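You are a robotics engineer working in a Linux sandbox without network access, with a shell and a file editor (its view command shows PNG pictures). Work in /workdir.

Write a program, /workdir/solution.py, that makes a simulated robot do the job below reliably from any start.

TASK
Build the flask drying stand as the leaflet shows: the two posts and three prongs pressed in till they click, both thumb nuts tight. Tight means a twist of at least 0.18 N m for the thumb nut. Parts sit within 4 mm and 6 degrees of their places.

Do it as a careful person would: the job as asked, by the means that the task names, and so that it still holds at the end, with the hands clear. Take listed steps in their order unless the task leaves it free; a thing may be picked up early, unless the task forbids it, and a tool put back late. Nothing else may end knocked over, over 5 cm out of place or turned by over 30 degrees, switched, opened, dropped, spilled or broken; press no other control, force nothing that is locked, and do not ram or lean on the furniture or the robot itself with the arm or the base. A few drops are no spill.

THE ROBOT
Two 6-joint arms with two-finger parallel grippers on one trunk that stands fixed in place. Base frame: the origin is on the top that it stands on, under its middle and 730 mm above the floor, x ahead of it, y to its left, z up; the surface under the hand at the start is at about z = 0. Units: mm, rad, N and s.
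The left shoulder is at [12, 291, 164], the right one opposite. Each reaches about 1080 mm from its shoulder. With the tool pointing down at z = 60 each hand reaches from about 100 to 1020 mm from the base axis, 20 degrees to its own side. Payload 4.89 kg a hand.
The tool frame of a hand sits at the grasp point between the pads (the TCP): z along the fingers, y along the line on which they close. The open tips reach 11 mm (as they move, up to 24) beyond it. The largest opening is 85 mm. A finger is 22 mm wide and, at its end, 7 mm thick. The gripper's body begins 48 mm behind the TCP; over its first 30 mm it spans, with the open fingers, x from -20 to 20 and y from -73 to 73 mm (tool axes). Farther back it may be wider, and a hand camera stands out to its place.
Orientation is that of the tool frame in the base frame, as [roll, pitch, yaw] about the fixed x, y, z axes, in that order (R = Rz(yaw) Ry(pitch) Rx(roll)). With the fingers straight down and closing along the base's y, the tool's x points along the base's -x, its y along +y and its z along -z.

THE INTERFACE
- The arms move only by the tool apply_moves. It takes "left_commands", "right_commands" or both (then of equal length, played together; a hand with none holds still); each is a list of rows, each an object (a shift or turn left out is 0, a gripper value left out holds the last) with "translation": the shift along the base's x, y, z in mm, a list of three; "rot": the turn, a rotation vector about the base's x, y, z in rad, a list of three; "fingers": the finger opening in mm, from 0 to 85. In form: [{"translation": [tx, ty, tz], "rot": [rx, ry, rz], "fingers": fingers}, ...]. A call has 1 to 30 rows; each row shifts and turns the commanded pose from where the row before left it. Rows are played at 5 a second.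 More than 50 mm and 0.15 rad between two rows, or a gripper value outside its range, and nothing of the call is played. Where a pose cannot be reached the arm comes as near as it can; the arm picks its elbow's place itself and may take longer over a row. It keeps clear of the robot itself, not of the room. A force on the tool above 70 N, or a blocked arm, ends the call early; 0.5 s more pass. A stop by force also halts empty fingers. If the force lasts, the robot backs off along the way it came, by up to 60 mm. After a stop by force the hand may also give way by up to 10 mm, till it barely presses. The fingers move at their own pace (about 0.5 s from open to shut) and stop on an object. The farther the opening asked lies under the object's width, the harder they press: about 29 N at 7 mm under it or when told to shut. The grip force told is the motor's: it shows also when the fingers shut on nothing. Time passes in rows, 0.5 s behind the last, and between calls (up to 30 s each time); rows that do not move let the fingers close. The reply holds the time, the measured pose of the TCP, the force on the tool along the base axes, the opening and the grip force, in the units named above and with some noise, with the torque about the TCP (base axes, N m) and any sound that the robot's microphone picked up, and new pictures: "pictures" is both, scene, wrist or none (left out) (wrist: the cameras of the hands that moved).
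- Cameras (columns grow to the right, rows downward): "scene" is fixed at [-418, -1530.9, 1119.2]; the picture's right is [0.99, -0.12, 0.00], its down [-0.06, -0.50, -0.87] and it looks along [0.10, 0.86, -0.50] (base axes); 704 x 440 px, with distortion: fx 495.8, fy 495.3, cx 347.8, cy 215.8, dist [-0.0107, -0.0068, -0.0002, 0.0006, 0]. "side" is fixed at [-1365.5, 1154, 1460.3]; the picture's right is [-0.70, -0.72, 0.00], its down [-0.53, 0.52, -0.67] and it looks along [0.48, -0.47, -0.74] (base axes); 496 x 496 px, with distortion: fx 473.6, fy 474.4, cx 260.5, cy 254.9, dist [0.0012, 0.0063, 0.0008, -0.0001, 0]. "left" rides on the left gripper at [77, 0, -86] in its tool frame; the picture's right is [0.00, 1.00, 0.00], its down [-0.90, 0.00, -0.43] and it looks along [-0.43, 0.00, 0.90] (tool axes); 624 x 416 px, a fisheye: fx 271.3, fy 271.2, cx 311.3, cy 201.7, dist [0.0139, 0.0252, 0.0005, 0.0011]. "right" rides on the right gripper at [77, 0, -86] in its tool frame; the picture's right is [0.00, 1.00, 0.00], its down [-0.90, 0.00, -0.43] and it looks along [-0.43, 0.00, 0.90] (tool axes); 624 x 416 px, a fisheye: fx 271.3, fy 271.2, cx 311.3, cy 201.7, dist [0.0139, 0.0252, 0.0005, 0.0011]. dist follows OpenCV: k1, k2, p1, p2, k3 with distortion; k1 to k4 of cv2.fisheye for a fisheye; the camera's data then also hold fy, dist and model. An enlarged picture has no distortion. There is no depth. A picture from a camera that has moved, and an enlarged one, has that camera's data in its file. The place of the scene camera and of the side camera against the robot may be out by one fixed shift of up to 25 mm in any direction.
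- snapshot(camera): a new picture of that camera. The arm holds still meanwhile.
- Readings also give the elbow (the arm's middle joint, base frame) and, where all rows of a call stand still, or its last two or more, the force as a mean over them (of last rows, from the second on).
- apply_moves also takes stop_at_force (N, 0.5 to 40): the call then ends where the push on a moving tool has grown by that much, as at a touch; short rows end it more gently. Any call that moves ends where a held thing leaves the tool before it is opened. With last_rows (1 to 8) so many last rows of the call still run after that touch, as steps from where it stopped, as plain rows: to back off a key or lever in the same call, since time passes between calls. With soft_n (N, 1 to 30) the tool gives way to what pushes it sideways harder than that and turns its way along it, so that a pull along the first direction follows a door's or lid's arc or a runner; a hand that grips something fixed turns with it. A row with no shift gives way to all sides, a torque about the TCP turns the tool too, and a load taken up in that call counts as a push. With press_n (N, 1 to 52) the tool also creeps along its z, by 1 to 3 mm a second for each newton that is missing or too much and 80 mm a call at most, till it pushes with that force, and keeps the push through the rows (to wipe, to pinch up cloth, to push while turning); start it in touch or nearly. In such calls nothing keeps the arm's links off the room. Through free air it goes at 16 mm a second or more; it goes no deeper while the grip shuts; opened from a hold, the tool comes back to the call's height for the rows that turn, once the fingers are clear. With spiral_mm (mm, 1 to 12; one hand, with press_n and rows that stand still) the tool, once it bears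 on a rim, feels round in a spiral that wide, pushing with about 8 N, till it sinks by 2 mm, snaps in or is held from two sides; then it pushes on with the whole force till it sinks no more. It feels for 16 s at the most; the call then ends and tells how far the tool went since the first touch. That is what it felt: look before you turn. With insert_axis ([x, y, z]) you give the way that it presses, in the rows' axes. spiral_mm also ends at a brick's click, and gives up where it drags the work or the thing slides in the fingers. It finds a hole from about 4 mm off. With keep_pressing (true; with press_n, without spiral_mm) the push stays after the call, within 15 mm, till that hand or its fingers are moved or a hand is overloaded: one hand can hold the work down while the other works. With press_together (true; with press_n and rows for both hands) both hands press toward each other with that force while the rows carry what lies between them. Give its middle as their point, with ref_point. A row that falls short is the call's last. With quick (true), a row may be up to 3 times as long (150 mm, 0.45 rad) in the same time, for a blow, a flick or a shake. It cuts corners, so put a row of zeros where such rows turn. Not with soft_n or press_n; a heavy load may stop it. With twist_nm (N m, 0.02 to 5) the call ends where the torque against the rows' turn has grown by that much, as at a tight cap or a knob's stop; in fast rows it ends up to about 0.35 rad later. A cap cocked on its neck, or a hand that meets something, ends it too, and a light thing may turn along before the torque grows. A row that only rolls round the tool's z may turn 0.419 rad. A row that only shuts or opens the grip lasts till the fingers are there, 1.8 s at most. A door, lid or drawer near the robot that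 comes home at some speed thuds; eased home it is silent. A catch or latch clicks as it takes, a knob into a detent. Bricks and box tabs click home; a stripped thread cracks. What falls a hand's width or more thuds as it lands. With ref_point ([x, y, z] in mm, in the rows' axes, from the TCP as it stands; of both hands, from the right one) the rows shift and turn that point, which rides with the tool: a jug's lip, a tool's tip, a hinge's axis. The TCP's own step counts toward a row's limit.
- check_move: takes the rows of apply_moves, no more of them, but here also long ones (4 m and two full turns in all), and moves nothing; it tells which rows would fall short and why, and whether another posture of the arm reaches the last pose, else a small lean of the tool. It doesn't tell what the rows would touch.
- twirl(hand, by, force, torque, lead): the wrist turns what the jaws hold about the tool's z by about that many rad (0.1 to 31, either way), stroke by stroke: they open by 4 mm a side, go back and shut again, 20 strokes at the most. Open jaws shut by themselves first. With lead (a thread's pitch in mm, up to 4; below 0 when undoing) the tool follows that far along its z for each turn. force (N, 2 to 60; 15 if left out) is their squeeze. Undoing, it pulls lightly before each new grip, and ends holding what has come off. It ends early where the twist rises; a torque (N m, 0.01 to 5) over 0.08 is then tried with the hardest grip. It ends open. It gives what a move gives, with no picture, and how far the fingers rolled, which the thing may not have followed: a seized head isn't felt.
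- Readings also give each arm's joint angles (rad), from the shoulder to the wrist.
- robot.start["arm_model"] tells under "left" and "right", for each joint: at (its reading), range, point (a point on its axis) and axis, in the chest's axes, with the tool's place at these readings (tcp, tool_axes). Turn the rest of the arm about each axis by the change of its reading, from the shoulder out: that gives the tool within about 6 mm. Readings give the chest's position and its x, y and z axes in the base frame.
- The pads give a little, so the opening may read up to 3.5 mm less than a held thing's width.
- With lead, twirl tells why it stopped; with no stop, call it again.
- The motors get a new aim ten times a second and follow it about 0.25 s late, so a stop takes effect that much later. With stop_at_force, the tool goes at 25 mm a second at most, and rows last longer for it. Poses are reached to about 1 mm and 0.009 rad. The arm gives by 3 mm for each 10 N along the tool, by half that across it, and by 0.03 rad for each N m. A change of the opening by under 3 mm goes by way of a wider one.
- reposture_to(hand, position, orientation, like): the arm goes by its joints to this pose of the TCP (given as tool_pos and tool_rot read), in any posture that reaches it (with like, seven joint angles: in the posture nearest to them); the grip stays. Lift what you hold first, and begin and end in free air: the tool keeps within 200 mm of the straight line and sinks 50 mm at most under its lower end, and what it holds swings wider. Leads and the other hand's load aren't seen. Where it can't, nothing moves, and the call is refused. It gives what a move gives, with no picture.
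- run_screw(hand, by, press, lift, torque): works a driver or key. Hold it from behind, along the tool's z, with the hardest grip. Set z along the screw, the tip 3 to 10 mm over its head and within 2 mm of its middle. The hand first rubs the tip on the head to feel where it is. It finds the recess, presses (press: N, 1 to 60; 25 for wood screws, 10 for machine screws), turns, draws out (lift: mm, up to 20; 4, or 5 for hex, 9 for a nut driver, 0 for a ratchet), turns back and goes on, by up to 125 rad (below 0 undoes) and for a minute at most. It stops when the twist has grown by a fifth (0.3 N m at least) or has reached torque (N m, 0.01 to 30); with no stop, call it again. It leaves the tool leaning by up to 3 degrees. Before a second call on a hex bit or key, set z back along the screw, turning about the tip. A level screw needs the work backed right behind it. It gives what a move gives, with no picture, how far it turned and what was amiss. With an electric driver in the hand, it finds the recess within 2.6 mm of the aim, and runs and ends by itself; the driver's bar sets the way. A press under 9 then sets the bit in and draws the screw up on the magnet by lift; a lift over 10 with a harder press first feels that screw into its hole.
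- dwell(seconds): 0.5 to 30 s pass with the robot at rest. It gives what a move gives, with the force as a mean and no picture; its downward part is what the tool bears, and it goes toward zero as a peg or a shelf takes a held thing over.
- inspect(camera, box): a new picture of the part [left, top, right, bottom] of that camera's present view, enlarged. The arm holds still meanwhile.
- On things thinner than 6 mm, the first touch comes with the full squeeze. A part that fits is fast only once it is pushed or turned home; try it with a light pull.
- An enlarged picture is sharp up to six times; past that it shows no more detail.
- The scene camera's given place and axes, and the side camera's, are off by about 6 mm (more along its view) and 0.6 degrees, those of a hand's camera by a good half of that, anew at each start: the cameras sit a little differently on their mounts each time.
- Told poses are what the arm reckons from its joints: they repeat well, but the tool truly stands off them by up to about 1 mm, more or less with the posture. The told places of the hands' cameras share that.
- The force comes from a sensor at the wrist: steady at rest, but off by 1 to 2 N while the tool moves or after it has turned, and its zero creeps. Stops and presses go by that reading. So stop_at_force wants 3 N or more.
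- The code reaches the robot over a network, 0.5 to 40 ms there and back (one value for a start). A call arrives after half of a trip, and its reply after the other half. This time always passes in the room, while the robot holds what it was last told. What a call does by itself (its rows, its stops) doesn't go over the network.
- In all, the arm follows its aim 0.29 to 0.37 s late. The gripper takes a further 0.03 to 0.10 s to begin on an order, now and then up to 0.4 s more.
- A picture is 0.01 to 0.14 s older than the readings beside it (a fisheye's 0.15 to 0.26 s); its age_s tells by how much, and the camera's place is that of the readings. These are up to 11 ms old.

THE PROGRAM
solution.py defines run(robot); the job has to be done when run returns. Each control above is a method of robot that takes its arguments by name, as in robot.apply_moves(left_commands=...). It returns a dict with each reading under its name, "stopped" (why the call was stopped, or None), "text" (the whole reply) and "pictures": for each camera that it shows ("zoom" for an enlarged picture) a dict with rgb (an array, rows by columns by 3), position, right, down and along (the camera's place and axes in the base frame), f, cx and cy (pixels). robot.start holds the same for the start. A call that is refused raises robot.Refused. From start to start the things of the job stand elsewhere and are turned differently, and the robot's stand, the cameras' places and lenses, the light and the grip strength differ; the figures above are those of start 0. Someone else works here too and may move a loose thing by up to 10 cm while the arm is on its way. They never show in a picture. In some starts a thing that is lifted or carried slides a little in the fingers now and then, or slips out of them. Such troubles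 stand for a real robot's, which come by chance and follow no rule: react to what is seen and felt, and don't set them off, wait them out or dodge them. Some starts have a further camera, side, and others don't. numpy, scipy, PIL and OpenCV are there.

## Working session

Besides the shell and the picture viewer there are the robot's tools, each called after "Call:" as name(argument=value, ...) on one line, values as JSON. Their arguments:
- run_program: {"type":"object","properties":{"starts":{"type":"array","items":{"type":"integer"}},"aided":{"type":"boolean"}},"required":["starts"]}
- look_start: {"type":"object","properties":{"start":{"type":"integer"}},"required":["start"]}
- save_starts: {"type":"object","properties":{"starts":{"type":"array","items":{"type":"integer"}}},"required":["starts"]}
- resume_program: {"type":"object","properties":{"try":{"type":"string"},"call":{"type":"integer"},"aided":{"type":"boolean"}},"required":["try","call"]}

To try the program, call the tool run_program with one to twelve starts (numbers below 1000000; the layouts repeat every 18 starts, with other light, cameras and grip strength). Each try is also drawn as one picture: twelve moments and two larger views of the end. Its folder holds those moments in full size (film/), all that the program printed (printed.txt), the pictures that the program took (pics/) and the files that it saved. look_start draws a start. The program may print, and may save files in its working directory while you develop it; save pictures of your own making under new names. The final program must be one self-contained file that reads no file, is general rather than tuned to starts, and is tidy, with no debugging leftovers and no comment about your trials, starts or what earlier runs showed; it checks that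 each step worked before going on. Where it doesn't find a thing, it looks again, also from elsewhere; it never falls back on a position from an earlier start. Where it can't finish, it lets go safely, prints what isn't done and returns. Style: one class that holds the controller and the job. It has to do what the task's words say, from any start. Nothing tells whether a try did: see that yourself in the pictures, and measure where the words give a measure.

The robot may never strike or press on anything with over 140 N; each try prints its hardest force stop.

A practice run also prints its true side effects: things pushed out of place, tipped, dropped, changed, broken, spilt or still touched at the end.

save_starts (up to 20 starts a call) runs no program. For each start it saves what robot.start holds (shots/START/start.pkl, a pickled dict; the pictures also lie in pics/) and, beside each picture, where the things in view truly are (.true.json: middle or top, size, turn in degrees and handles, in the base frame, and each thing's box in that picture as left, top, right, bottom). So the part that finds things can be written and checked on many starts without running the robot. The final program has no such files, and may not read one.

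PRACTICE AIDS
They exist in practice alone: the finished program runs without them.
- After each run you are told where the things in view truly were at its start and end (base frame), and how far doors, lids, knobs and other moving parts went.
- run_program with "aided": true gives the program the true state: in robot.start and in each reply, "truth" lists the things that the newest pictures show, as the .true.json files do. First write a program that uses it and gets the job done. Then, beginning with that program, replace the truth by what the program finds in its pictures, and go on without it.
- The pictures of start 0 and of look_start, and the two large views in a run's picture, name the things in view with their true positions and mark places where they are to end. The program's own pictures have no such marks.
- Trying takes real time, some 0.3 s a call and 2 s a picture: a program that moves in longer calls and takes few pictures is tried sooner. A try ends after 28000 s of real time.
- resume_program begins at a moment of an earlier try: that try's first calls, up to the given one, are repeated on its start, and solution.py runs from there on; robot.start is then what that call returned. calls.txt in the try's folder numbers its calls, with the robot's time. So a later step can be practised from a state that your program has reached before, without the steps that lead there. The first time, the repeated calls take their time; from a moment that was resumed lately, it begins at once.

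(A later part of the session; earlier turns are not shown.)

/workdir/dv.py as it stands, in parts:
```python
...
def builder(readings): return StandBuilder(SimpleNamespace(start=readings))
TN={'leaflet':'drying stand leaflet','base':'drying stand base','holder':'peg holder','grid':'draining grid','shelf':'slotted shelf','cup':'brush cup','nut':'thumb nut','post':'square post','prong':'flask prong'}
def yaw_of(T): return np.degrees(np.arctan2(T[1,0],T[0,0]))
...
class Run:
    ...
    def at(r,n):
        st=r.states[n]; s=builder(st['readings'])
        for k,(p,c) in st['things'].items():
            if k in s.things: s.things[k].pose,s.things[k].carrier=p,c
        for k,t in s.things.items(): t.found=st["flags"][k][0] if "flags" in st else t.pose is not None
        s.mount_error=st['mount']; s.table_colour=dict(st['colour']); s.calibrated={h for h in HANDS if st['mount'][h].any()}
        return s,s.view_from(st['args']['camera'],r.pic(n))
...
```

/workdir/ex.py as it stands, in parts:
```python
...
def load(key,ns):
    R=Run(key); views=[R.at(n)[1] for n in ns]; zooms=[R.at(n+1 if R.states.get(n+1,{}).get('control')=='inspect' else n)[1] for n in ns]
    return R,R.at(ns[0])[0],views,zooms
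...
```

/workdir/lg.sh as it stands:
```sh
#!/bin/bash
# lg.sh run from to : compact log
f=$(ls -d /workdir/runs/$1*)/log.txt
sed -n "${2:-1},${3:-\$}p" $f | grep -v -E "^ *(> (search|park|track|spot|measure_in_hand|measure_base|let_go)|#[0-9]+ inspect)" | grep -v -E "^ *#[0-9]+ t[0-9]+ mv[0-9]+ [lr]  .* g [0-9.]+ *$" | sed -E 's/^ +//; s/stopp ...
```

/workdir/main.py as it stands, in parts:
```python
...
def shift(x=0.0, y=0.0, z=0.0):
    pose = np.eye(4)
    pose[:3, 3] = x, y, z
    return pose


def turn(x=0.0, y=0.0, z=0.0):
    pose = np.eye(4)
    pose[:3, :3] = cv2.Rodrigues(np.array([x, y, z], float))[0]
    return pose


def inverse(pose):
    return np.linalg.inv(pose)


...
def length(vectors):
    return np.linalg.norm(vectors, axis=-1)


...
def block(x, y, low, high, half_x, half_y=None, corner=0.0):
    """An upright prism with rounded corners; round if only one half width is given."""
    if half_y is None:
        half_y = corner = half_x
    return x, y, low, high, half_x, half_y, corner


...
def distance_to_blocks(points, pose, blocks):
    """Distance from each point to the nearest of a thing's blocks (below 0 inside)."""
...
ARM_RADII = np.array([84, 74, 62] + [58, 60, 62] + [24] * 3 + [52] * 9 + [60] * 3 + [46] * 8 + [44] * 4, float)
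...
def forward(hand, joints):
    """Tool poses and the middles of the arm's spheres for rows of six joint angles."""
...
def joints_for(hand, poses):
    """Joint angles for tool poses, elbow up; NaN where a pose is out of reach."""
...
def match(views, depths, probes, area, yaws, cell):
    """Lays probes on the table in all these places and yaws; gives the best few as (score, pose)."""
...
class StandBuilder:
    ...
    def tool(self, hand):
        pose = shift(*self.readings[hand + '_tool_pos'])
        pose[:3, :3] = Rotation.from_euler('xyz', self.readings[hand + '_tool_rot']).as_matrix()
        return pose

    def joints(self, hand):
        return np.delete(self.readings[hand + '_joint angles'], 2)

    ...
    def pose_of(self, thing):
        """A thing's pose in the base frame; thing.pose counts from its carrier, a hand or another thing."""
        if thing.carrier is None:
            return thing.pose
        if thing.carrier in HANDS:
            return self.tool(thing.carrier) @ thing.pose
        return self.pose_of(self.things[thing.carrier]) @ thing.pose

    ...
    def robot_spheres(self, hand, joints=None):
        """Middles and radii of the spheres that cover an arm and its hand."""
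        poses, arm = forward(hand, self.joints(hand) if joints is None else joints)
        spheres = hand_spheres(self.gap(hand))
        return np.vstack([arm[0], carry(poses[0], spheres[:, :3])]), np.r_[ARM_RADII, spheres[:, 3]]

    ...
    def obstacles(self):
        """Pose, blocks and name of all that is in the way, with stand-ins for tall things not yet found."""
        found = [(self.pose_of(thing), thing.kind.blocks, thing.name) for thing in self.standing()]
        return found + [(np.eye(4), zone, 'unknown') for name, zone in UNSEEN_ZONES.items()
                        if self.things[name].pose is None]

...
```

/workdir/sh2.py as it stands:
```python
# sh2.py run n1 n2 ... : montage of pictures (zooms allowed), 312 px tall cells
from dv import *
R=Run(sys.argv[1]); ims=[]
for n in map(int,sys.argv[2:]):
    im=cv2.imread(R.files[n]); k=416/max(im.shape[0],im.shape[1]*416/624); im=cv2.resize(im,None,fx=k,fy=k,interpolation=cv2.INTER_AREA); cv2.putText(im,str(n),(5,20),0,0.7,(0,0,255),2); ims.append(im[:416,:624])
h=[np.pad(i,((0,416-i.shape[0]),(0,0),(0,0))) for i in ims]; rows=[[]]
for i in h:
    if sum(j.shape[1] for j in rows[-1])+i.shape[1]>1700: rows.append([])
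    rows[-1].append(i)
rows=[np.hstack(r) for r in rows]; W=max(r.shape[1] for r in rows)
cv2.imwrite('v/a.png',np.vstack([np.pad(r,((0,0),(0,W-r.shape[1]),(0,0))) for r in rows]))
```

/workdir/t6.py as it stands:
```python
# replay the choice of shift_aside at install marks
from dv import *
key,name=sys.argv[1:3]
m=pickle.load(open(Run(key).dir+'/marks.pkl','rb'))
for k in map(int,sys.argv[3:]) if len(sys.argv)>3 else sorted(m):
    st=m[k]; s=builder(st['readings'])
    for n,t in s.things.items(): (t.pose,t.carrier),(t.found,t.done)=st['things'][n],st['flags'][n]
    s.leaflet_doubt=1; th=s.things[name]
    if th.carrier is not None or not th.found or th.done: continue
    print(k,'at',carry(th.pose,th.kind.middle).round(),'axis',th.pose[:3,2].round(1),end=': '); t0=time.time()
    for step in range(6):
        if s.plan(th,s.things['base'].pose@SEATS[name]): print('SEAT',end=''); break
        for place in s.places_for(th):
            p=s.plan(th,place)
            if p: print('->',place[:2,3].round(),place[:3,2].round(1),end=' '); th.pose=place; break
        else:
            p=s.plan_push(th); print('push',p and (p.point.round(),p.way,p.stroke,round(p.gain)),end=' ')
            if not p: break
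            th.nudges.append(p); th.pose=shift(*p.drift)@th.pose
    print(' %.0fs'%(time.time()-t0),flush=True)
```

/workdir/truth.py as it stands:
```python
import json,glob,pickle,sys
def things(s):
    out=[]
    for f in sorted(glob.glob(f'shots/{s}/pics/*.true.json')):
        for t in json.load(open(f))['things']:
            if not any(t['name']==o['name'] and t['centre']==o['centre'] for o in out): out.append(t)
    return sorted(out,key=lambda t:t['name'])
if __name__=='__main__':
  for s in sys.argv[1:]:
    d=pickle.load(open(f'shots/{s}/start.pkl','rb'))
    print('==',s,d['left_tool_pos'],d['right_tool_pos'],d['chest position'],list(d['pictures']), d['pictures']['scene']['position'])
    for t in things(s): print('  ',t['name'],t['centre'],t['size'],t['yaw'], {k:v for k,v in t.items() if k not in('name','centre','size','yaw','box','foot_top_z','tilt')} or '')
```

```bash
cd /workdir; sed -i 's/ or not th.found or th.done/ or th.done/' t6.py; (timeout 550 python3 t6.py 025_start106 "nut 2" 534 558 607 > /tmp/a.txt 2>&1) & sleep 2; (for n in "nut 1" "nut 2"; do timeout 200 python3 t6.py 025_start108 "$n" 388 403 441 470 489 508; done; timeout 300 python3 t6.py 025_start105 "prong 1" 647 671 697 ) > /tmp/b.txt 2>&1; wait; cat /tmp/a.txt; echo; cat /tmp/b.txt; n=$(grep -n "#428 " runs/025_start102/log.txt | cut -d: -f1); W=150 ./lg.sh 025_start102 $n $((n+220)) | grep -v -E "cand|pick False|None 0|> pick" | head -90
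```

```text
534 at [511.  48.   9.] axis [ 0. -0. -1.]: push None  25s
558 at [513.  66.   9.] axis [ 0. -0. -1.]: push None  27s
607 at [516. 104.   9.] axis [ 0. -0. -1.]: push (array([511., 118.,   2.]), array([-0.42, -0.91,  0.  ]), 20, -2) push None  47s

647 at [508. 105.   8.] axis [ 0.  1. -0.]: push (array([516., 111.,   2.]), array([-1.  ,  0.05,  0.  ]), 40, 35) SEAT 17s
671 at [508. 105.   8.] axis [ 0.  1. -0.]: push (array([516., 111.,   2.]), array([-1.  ,  0.05,  0.  ]), 40, 34) SEAT 18s
697 at [508. 105.   8.] axis [ 0.  1. -0.]: push (array([516., 111.,   2.]), array([-1.  ,  0.05,  0.  ]), 40, 34) SEAT 18s
#431 snapshot right 
fit nut 2 q 0.97 seen 0.50 moved [4.77 3.21 -0.07] [0. 0. 23.] 
< track True at [419.5 -206.7 13.9] yaw 136.7 tilt 90.0 | TRUE d [0.5 0.3 -0.1] yaw -135.0 tilt 90 
#434 snapshot right 
fit nut 2 q 1.00 seen 0.63 moved [0.21 -0.02 0.63] [-1. -1. -25.] 
< track True at [419.5 -206.9 14.6] yaw -43.0 tilt 90.0 | TRUE d [0.5 0.1 0.6] yaw -135.0 tilt 90 
> grasp nut 2 right
#437 t755 mv9 r {'stop_at_force': 7} [434.0, -220.4, 26.1] F [0.0, 0.9, 0.6] Tz 0.08 g 46.3 
> set_down nut 2 right
#444 t773 mv29 r {'stop_at_force': 4.5} [406.0, -168.1, 50.9] F [-0.5, 0.4, -0.5] Tz -0.03 g 27.2 STOP the arm was blocked (forearm on something outsi
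< install False
> install nut 2
plan nut 2 ('right', array([416., -174., 27.]), 'tilt 0', 'cost 0.2') 2.0s
#451 snapshot right 
fit nut 2 q 0.02 seen 1.00 moved [0.27 0.15 -0. ] [0. -0. 0.] 
fit nut 2 q 0.43 seen 1.00 moved [-0.35 1.21 -0.04] [-0. -0. 2.] 
< spot False at [416.4 -173.9 9. ] yaw 89.8 tilt 0.0 | TRUE d [-18.6 -12.9 -5. ] yaw -22.0 tilt 90 
fit nut 2 q 0.44 seen 1.00 moved [-0.81 2.48 -0.04] [-0. -0. -1.] 
< spot False at [416.4 -173.9 9. ] yaw 89.8 tilt 0.0 | TRUE d [-18.6 -12.9 -5. ] yaw -22.0 tilt 90 
< track False at [416.4 -173.9 9. ] yaw 89.8 tilt 0.0 | TRUE d [-18.6 -12.9 -5. ] yaw -22.0 tilt 90 
> lose nut 2
#457 snapshot right 
> in_place nut 2
< in_place False at [416.4 -173.9 9. ] yaw 89.8 tilt 0.0 | TRUE d [-18.6 -12.9 -5. ] yaw -22.0 tilt 90 
> glimpse nut 2 330
< glimpse (array([435., -159., 14.]), 0)
> examine nut 2
#459 snapshot right 
#462 snapshot right 
#465 snapshot right 
#468 snapshot right 
fit nut 2 q 0.94 seen 0.65 moved [-0.01 -0. 0.16] [0. -0. 0.] 
< examine True at [434.8 -160.5 14.2] yaw 68.1 tilt 90.0 | TRUE d [-0.2 0.5 0.2] yaw -22.0 tilt 90 
> shift_aside nut 2
plan nut 2 ('right', array([435., -160., 28.]), 'tilt 7', 'cost 3.0') 0.2s
#472 snapshot right 
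fit nut 2 q 0.98 seen 0.68 moved [0.13 0.04 -0. ] [0. -0. 1.] 
< track True at [435. -160.4 14.2] yaw 67.2 tilt 90.0 | TRUE d [-0. 0.6 0.2] yaw -22.0 tilt 90 
#475 snapshot right 
fit nut 2 q 0.99 seen 0.62 moved [-0.26 -0.44 -0.02] [0. -0. 4.] 
< track True at [434.7 -160.9 14.1] yaw 68.7 tilt 90.0 | TRUE d [-0.3 0.1 0.1] yaw -22.0 tilt 90 
> grasp nut 2 right
#478 t827 mv10 r {'stop_at_force': 7} [435.4, -159.9, 28.3] F [0.0, -0.3, 0.2] Tz 0.0 g 46.3 
> set_down nut 2 right
#484 t846 mv28 r {'stop_at_force': 4.5} [450.2, -175.5, 27.3] F [-0.7, 0.3, 0.8] Tz -0.02 g 27.2 STOP touch
< install False
> install nut 2
> shift_aside nut 2
plan nut 2 ('right', array([450., -195., 24.]), 'tilt 60', 'cost 10.2') 0.7s
#491 snapshot right 
fit nut 2 q 0.88 seen 0.50 moved [3.29 0.79 -0.06] [0. 0. 34.] 
< track True at [453.8 -173.6 13.9] yaw 91.1 tilt 90.0 | TRUE d [0.8 1.4 -0.1] yaw 180.0 tilt 90 
#494 snapshot right 
fit nut 2 q 0.88 seen 0.60 moved [0.4 -0.6 0.35] [-0. 0. -40.] 
< track True at [453.8 -174.3 14.3] yaw -94.3 tilt 90.0 | TRUE d [0.8 0.7 0.3] yaw 180.0 tilt 90 
fit base q 0.27 seen 0.82 moved [-4.27 5.57 0.08] [0. 0. 18.] 
fit base q 0.14 seen 0.93 moved [-1.09 -0.2 -0.02] [-0. -0. 3.] 
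< spot False at [213.3 84.4 25.7] yaw -88.6 tilt 0.1 | TRUE d [-0.7 -0.6 -0.3] yaw -89.0 tilt 0 
> grasp nut 2 right
#501 t868 mv10 r {'stop_at_force': 7} [453.3, -193.7, 24.8] F [0.5, 0.1, 0.1] Tz 0.07 g 46.1 
> set_down nut 2 right
#509 t885 mv29 r {'stop_at_force': 4.5} [442.3, -167.4, 92.5] F [-0.2, 0.5, -0.5] Tz -0.03 g 0.0 STOP the held thing left the tool; the commanded pose
< install False
> install nut 2
plan nut 2 ('right', array([450., -175., 27.]), 'tilt 0', 'cost 0.3') 0.8s
#515 snapshot right 
fit nut 2 q 0.00 seen 1.00 moved [-0. -0. 0.] [0. 0. 0.] 
< spot False at [449.6 -174.8 9. ] yaw 134.8 tilt 0.0 | TRUE d [-31.4 -81.8 -5. ] yaw -85.0 tilt 90 
fit nut 2 q 0.33 seen 1.00 moved [0.01 -2.47 0.01] [-0. -0. -4.] 
< spot False at [449.6 -174.8 9. ] yaw 134.8 tilt 0.0 | TRUE d [-31.4 -81.8 -5. ] yaw -85.0 tilt 90 
< track False at [449.6 -174.8 9. ] yaw 134.8 tilt 0.0 | TRUE d [-31.4 -81.8 -5. ] yaw -85.0 tilt 90 
> lose nut 2
#520 snapshot right 
> in_place nut 2
< in_place False at [449.6 -174.8 9. ] yaw 134.8 tilt 0.0 | TRUE d [-31.4 -81.8 -5. ] yaw -85.0 tilt 90 
> glimpse nut 2 330
< glimpse (array([481., -96., 9.]), 1)
> examine nut 2
#522 snapshot right 
#525 snapshot right 
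#528 snapshot right 
```

```bash
cd /workdir; grep -h -E "arm was blocked|STOP (stopped in row [0-9]+ \([a-z]+ hand\): )?the force on the tool (was|went|rose|exceed)" runs/02[2-5]*/log.txt | cut -c1-220 | head -20; grep -l "arm was blocked" runs/02[2-5]*/log.txt; ls runs/025_start102; grep "^444\b\|^ *444 " runs/025_start102/calls.txt | cut -c1-400; python3 - <<'E'
from dv import *
R=Run('025_start102')
seen={}
for k in sorted(R.states):
    for t in R.states[k].get('truth') or []:
        if t['name'] not in TN.values() : seen[t['name']]=(k,t['centre'],t.get('size'))
print(seen)
E
```

```text
   #235 t392 mv14 l {'stop_at_force': 7} [286.5, -70.5, 65.6] F [0.4, 0.0, -0.4] Tz -0.04 g 32.1 STOP stopped in row 14 (left hand): the arm was blocked (forearm on something outside); the commanded pose is now t 
   #444 t773 mv29 r {'stop_at_force': 4.5} [406.0, -168.1, 50.9] F [-0.5, 0.4, -0.5] Tz -0.03 g 27.2 STOP stopped in row 28 (right hand): the arm was blocked (forearm on something outside); the commanded pose is now  
runs/025_start102/log.txt
calls.txt
film
film.png
log.txt
marks.pkl
pics
printed.txt
solution.py
states.pkl
444 773.3 s apply_moves
{'bud vase': (647, [530.0, -380.0, 75.0], [69.0, 69.0, 150.0]), 'paper napkins': (282, [520.0, 560.0, 66.0], [147.0, 37.0, 124.0]), 'napkin holder': (282, [520.0, 560.0, 47.0], [150.0, 55.0, 93.0])}
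```

```bash
cd /workdir; python3 - <<'E'
from dv import *
import re
R=Run('025_start102'); m=pickle.load(open(R.dir+'/marks.pkl','rb'))
L=open(R.dir+'/log.txt').read().split('\n')
for n in (233,234,235,236,442,443,444,445):
    print(next(l for l in L if re.match(r' *#%d '%n,l)).strip()[:330])
for k,hand,name,tcp in ((427,'right','nut 2',[406,-168.1,50.9]),):
    st=m[k]; s=builder(st['readings'])
    for n,t in s.things.items(): (t.pose,t.carrier),(t.found,t.done)=st['things'][n],st['flags'][n]
    print({n:s.pose_of(t)[:3,3].round().tolist() for n,t in s.things.items()}, yaw_of(s.things['leaflet'].pose))
print(sorted(k for k in R.states if 225<k<245 or 430<k<452))
E
cat runs/025_start102/printed.txt | tail -20
```

```text
#233 inspect left [233, 85, 400, 252]
#234 t387 mv3 l  [276.4, -66.6, 101.2] F [0.5, 2.5, -0.4] Tz -0.09 g 32.1
#235 t392 mv14 l {'stop_at_force': 7} [286.5, -70.5, 65.6] F [0.4, 0.0, -0.4] Tz -0.04 g 32.1 STOP stopped in row 14 (left hand): the arm was blocked (forearm on something outside); the commanded pose is now t
#236 t393 mv5 l  [280.9, -71.5, 119.2] F [0.1, 0.0, -0.7] Tz -0.01 g 32.1
#442 t765 mv11 r  [405.1, -169.0, 236.9] F [-0.6, 1.1, 2.1] Tz -0.02 g 27.2
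#443 t766 mv5 r  [404.8, -169.4, 134.9] F [-0.7, 1.4, 2.4] Tz -0.03 g 27.2
#444 t773 mv29 r {'stop_at_force': 4.5} [406.0, -168.1, 50.9] F [-0.5, 0.4, -0.5] Tz -0.03 g 27.2 STOP stopped in row 28 (right hand): the arm was blocked (forearm on something outside); the commanded pose is now
#445 t775 mv2 r  [406.0, -168.1, 51.0] F [-0.3, 0.5, -0.2] Tz -0.05 g 46.3
{'leaflet': [503.0, 143.0, 0.0], 'base': [213.0, 84.0, -0.0], 'holder': [296.0, -193.0, 0.0], 'grid': [177.0, 113.0, 24.0], 'shelf': [258.0, 86.0, 149.0], 'cup': [180.0, -13.0, 24.0], 'nut 1': [256.0, 185.0, 159.0], 'nut 2': [408.0, -204.0, 14.0], 'post 1': [256.0, 185.0, 24.0], 'post 2': [261.0, -15.0, 24.0], 'prong 1': [295.0, -192.0, 6.0], 'prong 2': [285.0, -242.0, 6.0], 'prong 3': [276.0, -291.0, 6.0]} -88.73483904447613
[226, 229, 230, 232, 233, 240, 241, 243, 244, 431, 432, 434, 435, 451]
grid:31 cup:31 post1:30 post2:78 shelf:40 nut1:62 nut2:FAIL207 prong1:28 prong2:28 prong3:27
```

View /workdir/runs/025_start102/film.png

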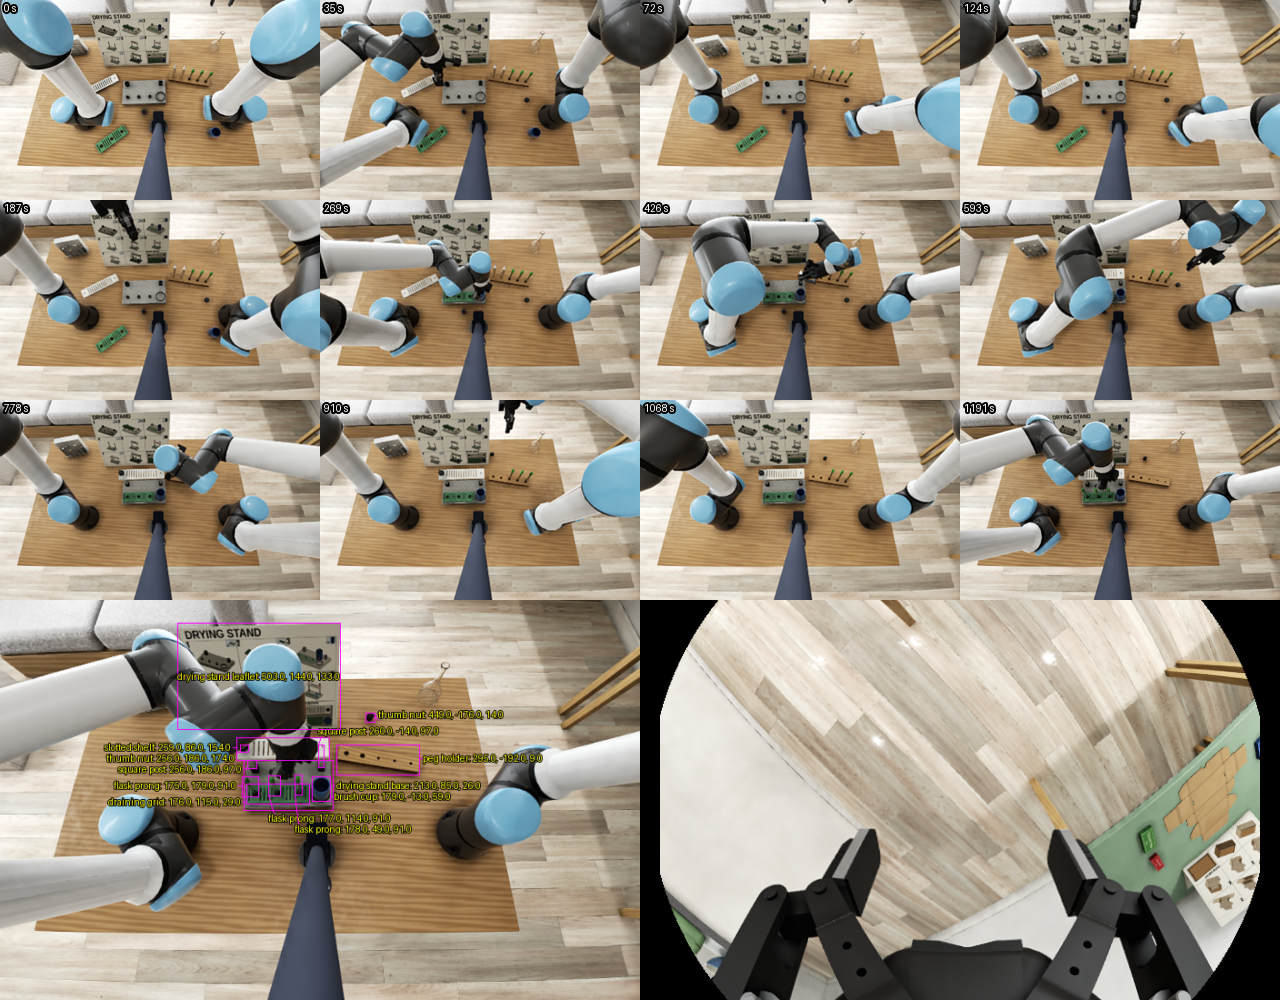

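```bash
cd /workdir; python3 - <<'E'
from dv import *
R=Run('025_start102')
s,v=R.at(232); T=s.tool('left'); T[:3,3]=[286.5,-70.5,65.6]; q=joints_for('left',T); print(q,T[:3,2])
arm=forward('left',q)[1][0]
for i in range(18,33): print(i,arm[i].round(),ARM_RADII[i],'low %.0f'%(arm[i,2]-ARM_RADII[i]),'vase %.0f'%(distance_to_blocks(arm[i:i+1],shift(530,-380),[block(0,0,0,150,35)])[0]-ARM_RADII[i]), min((round(distance_to_blocks(arm[i:i+1],p,b)[0]-ARM_RADII[i]),n) for p,b,n in s.obstacles()))
s,v=R.at(434); th=s.things['nut 2']; grip=inverse(th.pose)@s.tool('right')
print('grip',grip[:3,2])
for yaw in range(0,360,30):
    T=shift(415,-175,0)@turn(z=np.radians(yaw))@grip; d=T[:2,2]/length(T[:2,2])
    T[:3,3]=[406,-168.1,50.9]; q=joints_for('right',T)
    if not np.isfinite(q).all(): continue
    arm=forward('right',q)[1][0]
    print(yaw,d,q,'vase %.0f'%(distance_to_blocks(arm,shift(530,-380),[block(0,0,0,150,35)])-ARM_RADII).min(),'low %.0f'%(arm[18:,2]-ARM_RADII[18:]).min())
E
ls runs/025_start102/film; grep -rh "vase" shots/*/*.true.json 2>/dev/null | head -2; python3 - <<'E'
import glob,json
seen={}
for f in sorted(glob.glob('/workdir/shots/*/pics/*.true.json')+glob.glob('/workdir/shots/*/*.true.json')):
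    j=json.load(open(f)); j=j if isinstance(j,list) else j.get('things',j)
    for t in j:
        if isinstance(t,dict) and not any(w in t['name'] for w in ('stand','peg','grid','shelf','cup','nut','post','prong')): seen.setdefault(t['name'],set()).add((tuple(t.get('centre',t.get('middle',[0]))),tuple(t.get('size',[]))))
for k,v in seen.items(): print(k,sorted(v))
E
```

```text
[[ 0.84  0.27  2.28  2.95  1.48 -0.44]] [ 0.19 -0.35 -0.92]
18 [ 26. 240. 574.] 60.0 low 514 vase 813 (406, 'post 1')
19 [ 79. 286. 574.] 60.0 low 514 vase 819 (391, 'post 1')
20 [130. 331. 574.] 60.0 low 514 vase 829 (386, 'post 1')
21 [147. 312. 535.] 46.0 low 489 vase 802 (354, 'post 1')
22 [163. 293. 498.] 46.0 low 452 vase 765 (311, 'post 1')
23 [179. 275. 462.] 46.0 low 416 vase 728 (268, 'post 1')
24 [195. 257. 426.] 46.0 low 380 vase 692 (225, 'post 1')
25 [211. 239. 390.] 46.0 low 344 vase 657 (183, 'post 1')
26 [228. 221. 353.] 46.0 low 307 vase 623 (142, 'post 1')
27 [244. 203. 317.] 46.0 low 271 vase 590 (102, 'post 1')
28 [260. 184. 281.] 46.0 low 235 vase 559 (65, 'post 1')
29 [280. 173. 248.] 44.0 low 204 vase 536 (38, 'post 1')
30 [231. 130. 248.] 44.0 low 204 vase 520 (53, 'post 1')
31 [175.  89. 245.] 44.0 low 201 vase 518 (100, 'post 1')
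32 [210.  49. 268.] 44.0 low 224 vase 470 (127, 'post 1')
grip [ 0.61  0.   -0.79]
0 [1.   0.01] [[0.47 0.31 2.63 3.54 1.85 0.38]] vase 213 low 137
30 [0.86 0.51] [[ 0.18  0.28  2.74  3.65  1.36 -0.27]] vase 230 low 135
60 [0.49 0.87] [[-0.04  0.15  2.71  3.19  1.   -0.99]] vase 192 low 162
90 [-0.01  1.  ] [[-0.09  0.09  2.52  2.54  0.92 -1.69]] vase 135 low 202
120 [-0.51  0.86] [[-0.02  0.18  2.27  2.07  1.02 -2.23]] vase 101 low 217
150 [-0.87  0.49] [[ 0.09  0.3   2.05  1.78  1.21 -2.63]] vase 105 low 225
180 [-1.   -0.01] [[ 0.23  0.39  1.89  1.63  1.44 -2.96]] vase 112 low 228
240 [-0.49 -0.87] [[0.5  0.41 1.87 1.7  1.9  2.69]] vase 172 low 226
270 [ 0.01 -1.  ] [[0.6  0.35 2.02 1.96 2.1  2.28]] vase 195 low 218
300 [ 0.51 -0.86] [[0.66 0.29 2.24 2.42 2.22 1.74]] vase 204 low 203
330 [ 0.87 -0.49] [[0.63 0.28 2.46 3.04 2.16 1.06]] vase 207 low 166
00_0s.png
01_35s.png
02_72s.png
03_124s.png
04_187s.png
05_269s.png
06_426s.png
07_593s.png
08_778s.png
09_910s.png
10_1068s.png
11_1191s.png
bud vase [((530.0, -380.0, 75.0), (69.0, 69.0, 150.0)), ((580.0, -530.0, 75.0), (69.0, 69.0, 150.0)), ((580.0, -430.0, 75.0), (69.0, 69.0, 150.0)), ((630.0, -380.0, 75.0), (69.0, 69.0, 150.0)), ((680.0, -530.0, 75.0), (69.0, 69.0, 150.0)), ((680.0, -480.0, 75.0), (69.0, 69.0, 150.0)), ((680.0, -430.0, 75.0), (69.0, 69.0, 150.0)), ((680.0, -330.0, 75.0), (69.0, 69.0, 150.0))]
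paper napkins [((570.0, 510.0, 66.0), (147.0, 37.0, 124.0)), ((620.0, 560.0, 66.0), (147.0, 37.0, 124.0)), ((670.0, 510.0, 66.0), (147.0, 37.0, 124.0))]
napkin holder [((570.0, 510.0, 47.0), (150.0, 55.0, 93.0))]
```

```bash
cd /workdir; python3 -c "
import cv2,numpy as np
a=[cv2.imread('runs/025_start102/film/'+f) for f in ('06_426s.png','08_778s.png')]
print(a[0].shape); cv2.imwrite('v/a.png',cv2.resize(np.hstack(a),None,fx=1.35,fy=1.35,interpolation=cv2.INTER_CUBIC))"; n=$(grep -n "#226 " runs/025_start102/log.txt | cut -d: -f1); sed -n "$n,$((n+75))p" runs/025_start102/log.txt | grep -E "#|plan|exam|track" | sed -E 's/ +/ /g' | cut -c1-170
```

```text
(400, 640, 3)
 #226 inspect left [229, 91, 393, 255] 
 < examine True at [285.3 -77.8 41.5] yaw 85.6 tilt 75.8 | TRUE d [-0.7 -0.8 0.5] yaw -110.0 tilt 76 
 plan post 2 ('left', array([282., -67., 47.]), 'tilt 24', 'cost 7.4') 1.3s
 #227 t382 mv24 l [252.3, -13.8, 236.6] F [0.7, 1.9, -0.7] Tz -0.09 g 85.3 
 #228 t383 mv2 l [252.3, -13.8, 236.6] F [1.1, 1.3, -0.8] Tz -0.08 g 32.1 
 #229 snapshot left 
 > track post 2
 #230 inspect left [252, 79, 361, 188] 
 < track True at [284.7 -77. 41.4] yaw 85.2 tilt 75.8 | TRUE d [-1.3 0. 0.4] yaw -110.0 tilt 76 
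 #231 t386 mv9 l [276.0, -67.9, 100.6] F [-0.1, 2.5, 0.0] Tz -0.06 g 32.1 
 #232 snapshot left 
 > track post 2
 #233 inspect left [233, 85, 400, 252] 
 < track True at [285.4 -76.6 41.3] yaw 85.6 tilt 75.8 | TRUE d [-0.6 0.4 0.3] yaw -110.0 tilt 76 
 #234 t387 mv3 l [276.4, -66.6, 101.2] F [0.5, 2.5, -0.4] Tz -0.09 g 32.1 
 #235 t392 mv14 l {'stop_at_force': 7} [286.5, -70.5, 65.6] F [0.4, 0.0, -0.4] Tz -0.04 g 32.1 STOP stopped in row 14 (left hand): the arm was blocked (forearm on somethi
 #236 t393 mv5 l [280.9, -71.5, 119.2] F [0.1, 0.0, -0.7] Tz -0.01 g 32.1 
#237 t395 mv4 l [255.4, -26.6, 234.0] F [0.7, -0.7, -0.3] Tz -0.02 g 32.1 
 plan post 2 ('left', array([282., -66., 47.]), 'tilt 24', 'cost 7.4') 1.1s
 #238 t397 mv3 l [252.1, -13.1, 237.2] F [-0.2, -0.8, -0.2] Tz 0.03 g 32.1 
 #239 t398 mv2 l [252.1, -13.1, 237.2] F [-0.1, -0.7, -0.3] Tz 0.02 g 32.1 
 #240 snapshot left 
 > track post 2
 #241 inspect left [251, 78, 360, 187] 
 < track True at [284.9 -76.9 41.3] yaw 85.1 tilt 75.8 | TRUE d [-1.1 0.1 0.3] yaw -110.0 tilt 76 
 #242 t401 mv9 l [276.4, -66.8, 100.8] F [-0.3, 0.1, -0.1] Tz 0.03 g 32.1 
 #243 snapshot left 
 > track post 2
 #244 inspect left [232, 86, 397, 251] 
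 < track True at [285.3 -76.6 41.3] yaw 85.5 tilt 75.8 | TRUE d [-0.7 0.4 0.3] yaw -110.0 tilt 76 
 #245 t403 mv3 l [276.7, -67.1, 100.4] F [-0.5, -0.1, -0.3] Tz 0.02 g 32.1 
 #246 t404 mv3 l [276.7, -67.2, 100.5] F [-0.2, -0.2, -0.1] Tz 0.01 g 32.1 
 #247 t407 mv14 l {'stop_at_force': 7} [283.4, -67.1, 51.9] F [-0.2, 0.3, 0.0] Tz 0.0 g 32.1 
 #248 t409 mv2 l [283.4, -66.8, 51.6] F [0.2, -0.6, 2.1] Tz -0.07 g 14.0 
 #249 t410 mv5 l [282.2, -65.7, 101.1] F [0.1, -0.3, -1.0] Tz -0.01 g 14.0 
 #250 t412 mv5 l [252.4, -12.2, 241.6] F [0.1, -0.1, -1.1] Tz -0.01 g 14.0 
 #251 t414 mv8 l [214.9, -36.8, 302.1] F [-0.1, -3.5, -0.3] Tz 0.0 g 14.0 
 #252 t417 mv9 l [260.0, -21.5, 293.2] F [-1.2, -8.0, 1.0] Tz -0.05 g 14.0 
 #253 snapshot left 
 > track base
 #254 inspect left [190, 158, 369, 337] 
 < track True at [213.8 84.6 26. ] yaw -88.8 tilt 0.1 | TRUE d [-0.2 -0.4 -0. ] yaw -89.0 tilt 0 
 #255 t419 mv8 l [261.5, -21.0, 149.3] F [-1.3, -8.4, 1.5] Tz -0.07 g 14.0 
 #256 t421 mv3 l [261.3, -22.1, 150.9] F [-1.2, -8.1, 1.3] Tz -0.05 g 14.0 
 #257 snapshot left 
 > track base
 #258 inspect left [139, 93, 386, 340] 
 < track True at [213.7 84.5 25.9] yaw -88.8 tilt 0.0 | TRUE d [-0.3 -0.5 -0.1] yaw -89.0 tilt 0 
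 #259 t422 mv3 l [261.2, -22.0, 144.4] F [-1.3, -7.9, 1.5] Tz -0.07 g 14.0 
 #260 t424 mv19 l {'stop_at_force': 4.5} [260.6, -21.6, 133.9] F [-1.3, -0.2, -0.3] Tz -0.02 g 14.0 STOP stopped in row 8 (left hand): the force on the tool changed by as
 #261 t426 mv5 l {'press_n': 12, 'insert_axis': [0, 0, -1]} [260.6, -21.7, 124.6] F [-2.8, 0.6, 0.1] Tz -0.02 g 14.0 
```

View /workdir/v/a.png

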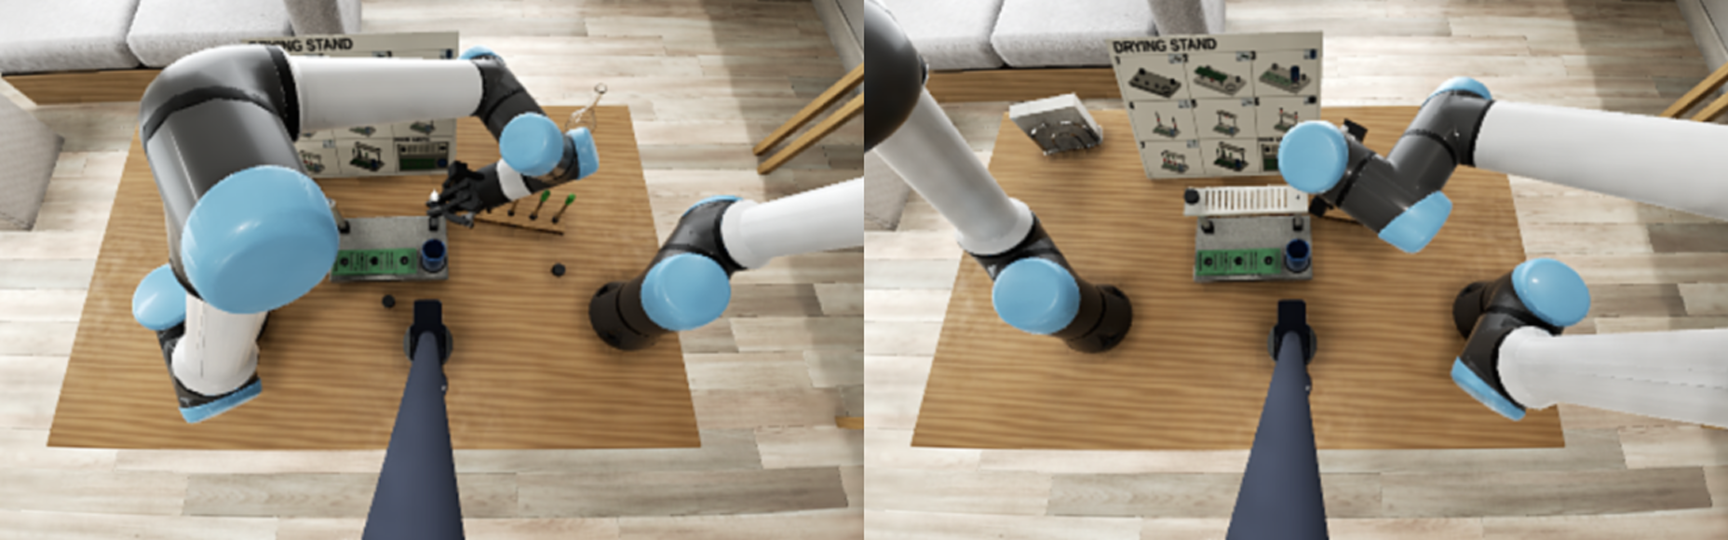

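```bash
cd /workdir; python3 - <<'E'
from dv import *
R=Run('025_start102')
def report(s,hand,T,skip):
    q=joints_for(hand,T)[0]; mid,rad=s.robot_spheres(hand,q); print('q',q,'toolx',T[:3,0],'toolz',T[:3,2])
    out=[]
    for p,b,n in s.obstacles():
        if n==skip: continue
        d=distance_to_blocks(mid,p,b)-rad; i=d.argmin(); out.append((round(d[i]),n,int(i),mid[i].round().tolist(),rad[i]))
    for o in sorted(out)[:6]: print('  ',o)
s,v=R.at(232); print(s.joints('left'),s.joints('right')); T=s.tool('left'); T[:3,3]=[286.5,-70.5,65.6]; report(s,'left',T,'post 2')
s,v=R.at(434); th=s.things['nut 2']; grip=inverse(th.pose)@s.tool('right')
for yaw in (300,315,330):
    T=turn(z=np.radians(yaw))@grip; T[:3,3]=[406,-168.1,50.9]; report(s,'right',T,'nut 2')
print(len(ARM_RADII))
E
grep -c . runs/025_start102/calls.txt; sed -n '233,237p' runs/025_start102/calls.txt
```

```text
[ 0.86  0.17  2.27  2.85  1.48 -0.43] [-2.3   0.3   0.7   1.    1.57  0.  ]
q [ 0.84  0.27  2.28  2.95  1.48 -0.44] toolx [-0.22  0.89 -0.39] toolz [ 0.19 -0.35 -0.92]
   (24, 'holder', 63, [308.0, -66.0, 48.0], np.float64(5.5))
   (31, 'cup', 42, [214.0, -62.0, 126.0], np.float64(17.0))
   (33, 'base', 63, [308.0, -66.0, 48.0], np.float64(5.5))
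   (38, 'post 1', 29, [280.0, 173.0, 248.0], np.float64(44.0))
   (41, 'shelf', 0, [60.0, 420.0, 30.0], np.float64(84.0))
   (80, 'grid', 40, [248.0, 42.0, 127.0], np.float64(22.0))
q [0.66 0.29 2.24 2.42 2.22 1.74] toolx [-0.4   0.68 -0.61] toolz [ 0.31 -0.53 -0.79]
   (15, 'leaflet', 55, [439.0, -98.0, 108.0], np.float64(17.0))
   (22, 'prong 1', 42, [329.0, -162.0, 108.0], np.float64(17.0))
   (39, 'shelf', 35, [350.0, -73.0, 193.0], np.float64(43.0))
   (42, 'holder', 40, [340.0, -56.0, 80.0], np.float64(22.0))
   (54, 'base', 40, [340.0, -56.0, 80.0], np.float64(22.0))
   (55, 'post 2', 32, [292.0, -71.0, 247.0], np.float64(44.0))
q [0.66 0.27 2.35 2.73 2.22 1.41] toolx [-0.56  0.56 -0.61] toolz [ 0.44 -0.43 -0.79]
   (13, 'prong 1', 42, [330.0, -182.0, 108.0], np.float64(17.0))
   (23, 'leaflet', 55, [419.0, -92.0, 108.0], np.float64(17.0))
   (35, 'shelf', 35, [328.0, -91.0, 193.0], np.float64(43.0))
   (39, 'holder', 40, [314.0, -76.0, 80.0], np.float64(22.0))
   (48, 'base', 40, [314.0, -76.0, 80.0], np.float64(22.0))
   (50, 'post 2', 34, [312.0, -76.0, 221.0], np.float64(43.0))
q [0.63 0.28 2.46 3.04 2.16 1.06] toolx [-0.69  0.39 -0.61] toolz [ 0.53 -0.3  -0.79]
   (19, 'prong 1', 42, [336.0, -201.0, 108.0], np.float64(17.0))
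   (34, 'prong 2', 29, [280.0, -259.0, 212.0], np.float64(44.0))
   (35, 'leaflet', 58, [406.0, -105.0, 91.0], np.float64(16.0))
   (37, 'prong 3', 29, [280.0, -259.0, 212.0], np.float64(44.0))
   (39, 'holder', 40, [293.0, -103.0, 80.0], np.float64(22.0))
   (48, 'shelf', 35, [310.0, -114.0, 193.0], np.float64(43.0))
33
666
233 385.8 s inspect
234 387.2 s apply_moves
235 391.6 s apply_moves
236 393.2 s apply_moves
237 394.9 s apply_moves
```

```bash
cd /workdir; grep -h -o "the arm was blocked ([a-z ]*)" runs/0*/log.txt runs/0*/printed.txt | sort | uniq -c; grep -l "arm was blocked" runs/0*/log.txt runs/0*/printed.txt; python3 sh2.py 025_start102 232 233 243
```

```text
      2 the arm was blocked (forearm on something outside)
runs/025_start102/log.txt
```

View /workdir/v/a.png

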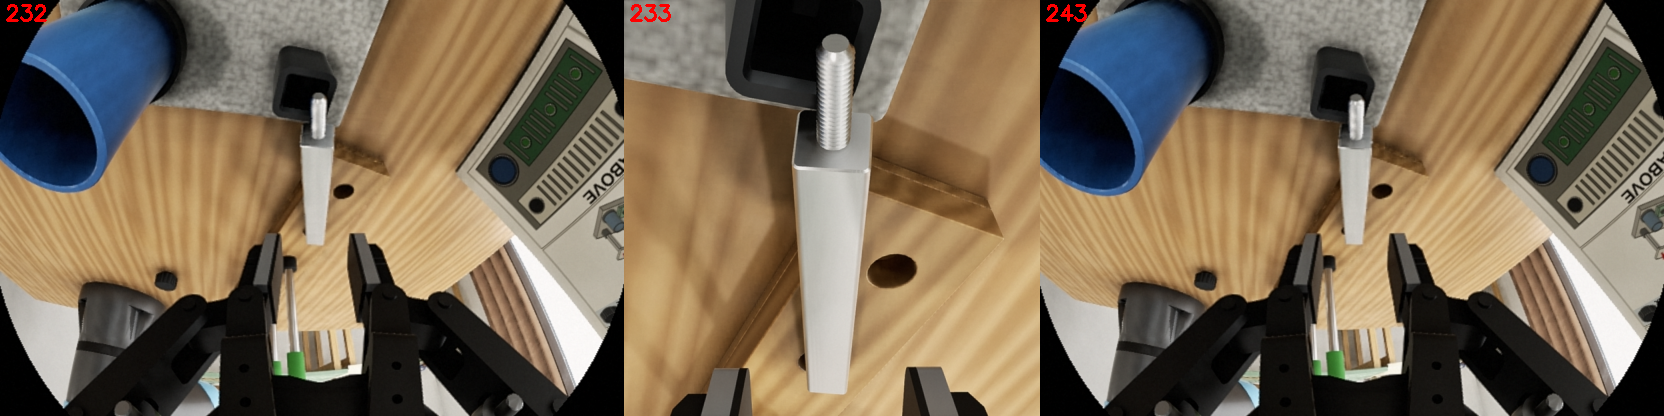

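```bash
cd /workdir; cat > t7.py <<'E'
from dv import *
out=[]
for d in sorted(glob.glob('runs/02[2-5]_*')):
    R=Run(os.path.basename(d)); L=open(d+'/log.txt').read().split('\n'); last=None
    for i,l in enumerate(L):
        m=re.match(r' *#(\d+) snapshot (\w+)',l)
        if m: last=int(m.group(1)),m.group(2)
        m=re.match(r' *#(\d+) t\d+ mv\d+ ([lr]) \{.stop_at_force.: (7|4.5)\} \[([-\d., ]+)\]',l)
        if m and last and last[1][0]==m.group(2) and int(m.group(1))-last[0]<6:
            st=R.states[last[0]]; s=builder(st['readings'])
            for k,(p,c) in st['things'].items(): s.things[k].pose,s.things[k].carrier=p,c
            h=last[1]; T=s.tool(h); T[:3,3]=eval(m.group(4)); q=joints_for(h,T)[0]
            if not np.isfinite(q).all(): continue
            arm=forward(h,q)[1][0]
            o=min((distance_to_blocks(arm[29:30],p,b)[0]-44,n) for p,b,n in s.obstacles())
            if o[0]<60: out.append((round(o[0]),o[1],os.path.basename(d),m.group(1),arm[29].round().tolist(),q.round(1).tolist(),'blocked' in l))
for o in sorted(out)[:25]: print(o)
print(len(out))
E
timeout 500 python3 t7.py
```

```text
(19, 'post 1', '025_start106', '348', [170.0, 49.0, 231.0], [1.3, 0.6, 1.9, 2.6, 2.1, -1.8], False)
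(21, 'post 1', '025_start102', '247', [275.0, 177.0, 233.0], [0.8, 0.3, 2.3, 3.0, 1.5, -0.4], False)
(22, 'leaflet', '025_start102', '569', [503.0, -129.0, 261.0], [0.9, 0.9, 1.0, 1.3, 2.0, 2.6], False)
(23, 'leaflet', '025_start106', '268', [551.0, 112.0, 224.0], [0.8, 1.0, 1.0, 1.1, 1.0, 0.4], False)
(31, 'post 1', '022_start74', '356', [236.0, 23.0, 193.0], [1.2, 0.6, 1.9, 3.0, 1.8, 0.4], False)
(38, 'post 1', '025_start102', '235', [280.0, 173.0, 248.0], [0.8, 0.3, 2.3, 3.0, 1.5, -0.4], True)
(39, 'nut 1', '022_start68', '200', [170.0, -287.0, 92.0], [0.9, 0.8, 2.7, 4.2, 2.3, -2.5], False)
(40, 'post 1', '023_start83', '244', [307.0, -164.0, 246.0], [1.2, 0.8, 1.3, 2.3, 1.4, -0.9], False)
(40, 'post 1', '025_start101', '440', [307.0, -164.0, 246.0], [1.2, 0.8, 1.3, 2.3, 1.4, -0.9], False)
(42, 'cup', '022_start73', '415', [249.0, 85.0, 131.0], [1.1, 0.7, 2.2, 3.6, 1.8, 0.2], False)
(47, 'leaflet', '025_start109', '374', [549.0, 23.0, 245.0], [0.7, 0.8, 1.4, 1.4, 1.0, 0.5], False)
(50, 'post 2', '025_start101', '184', [242.0, -359.0, 193.0], [0.3, 0.3, 2.7, 3.4, 1.8, -2.7], False)
(50, 'post 2', '025_start105', '396', [118.0, 234.0, 254.0], [1.3, -0.0, 2.6, 2.6, 2.1, 0.3], False)
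(53, 'leaflet', '025_start99', '500', [513.0, 45.0, 277.0], [0.7, 0.7, 1.5, 2.1, 1.7, -0.9], False)
(57, 'nut 1', '025_start107', '279', [345.0, -42.0, 269.0], [1.0, 0.6, 1.7, 2.2, 1.6, -2.6], False)
(58, 'post 2', '023_start83', '331', [178.0, -69.0, 269.0], [1.3, 0.5, 1.8, 2.3, 1.6, -2.3], False)
(58, 'post 2', '025_start101', '569', [178.0, -69.0, 268.0], [1.3, 0.5, 1.8, 2.3, 1.6, -2.3], False)
(58, 'post 2', '025_start110', '337', [333.0, -296.0, 228.0], [0.4, 0.3, 2.4, 2.7, 0.5, -1.5], False)
(58, 'prong 2', '025_start106', '675', [421.0, -368.0, 230.0], [0.1, 0.4, 2.2, 1.7, 1.0, 0.4], False)
(58, 'shelf', '022_start73', '374', [282.0, -68.0, 209.0], [1.1, 0.7, 1.7, 2.3, 2.3, -1.5], False)
(59, 'leaflet', '022_start67', '1714', [564.0, -30.0, 273.0], [0.7, 0.9, 1.2, 2.0, 1.4, -1.9], False)
(60, 'post 2', '023_start78', '402', [349.0, -23.0, 269.0], [1.0, 0.6, 1.7, 2.3, 1.6, -0.5], False)
22
```

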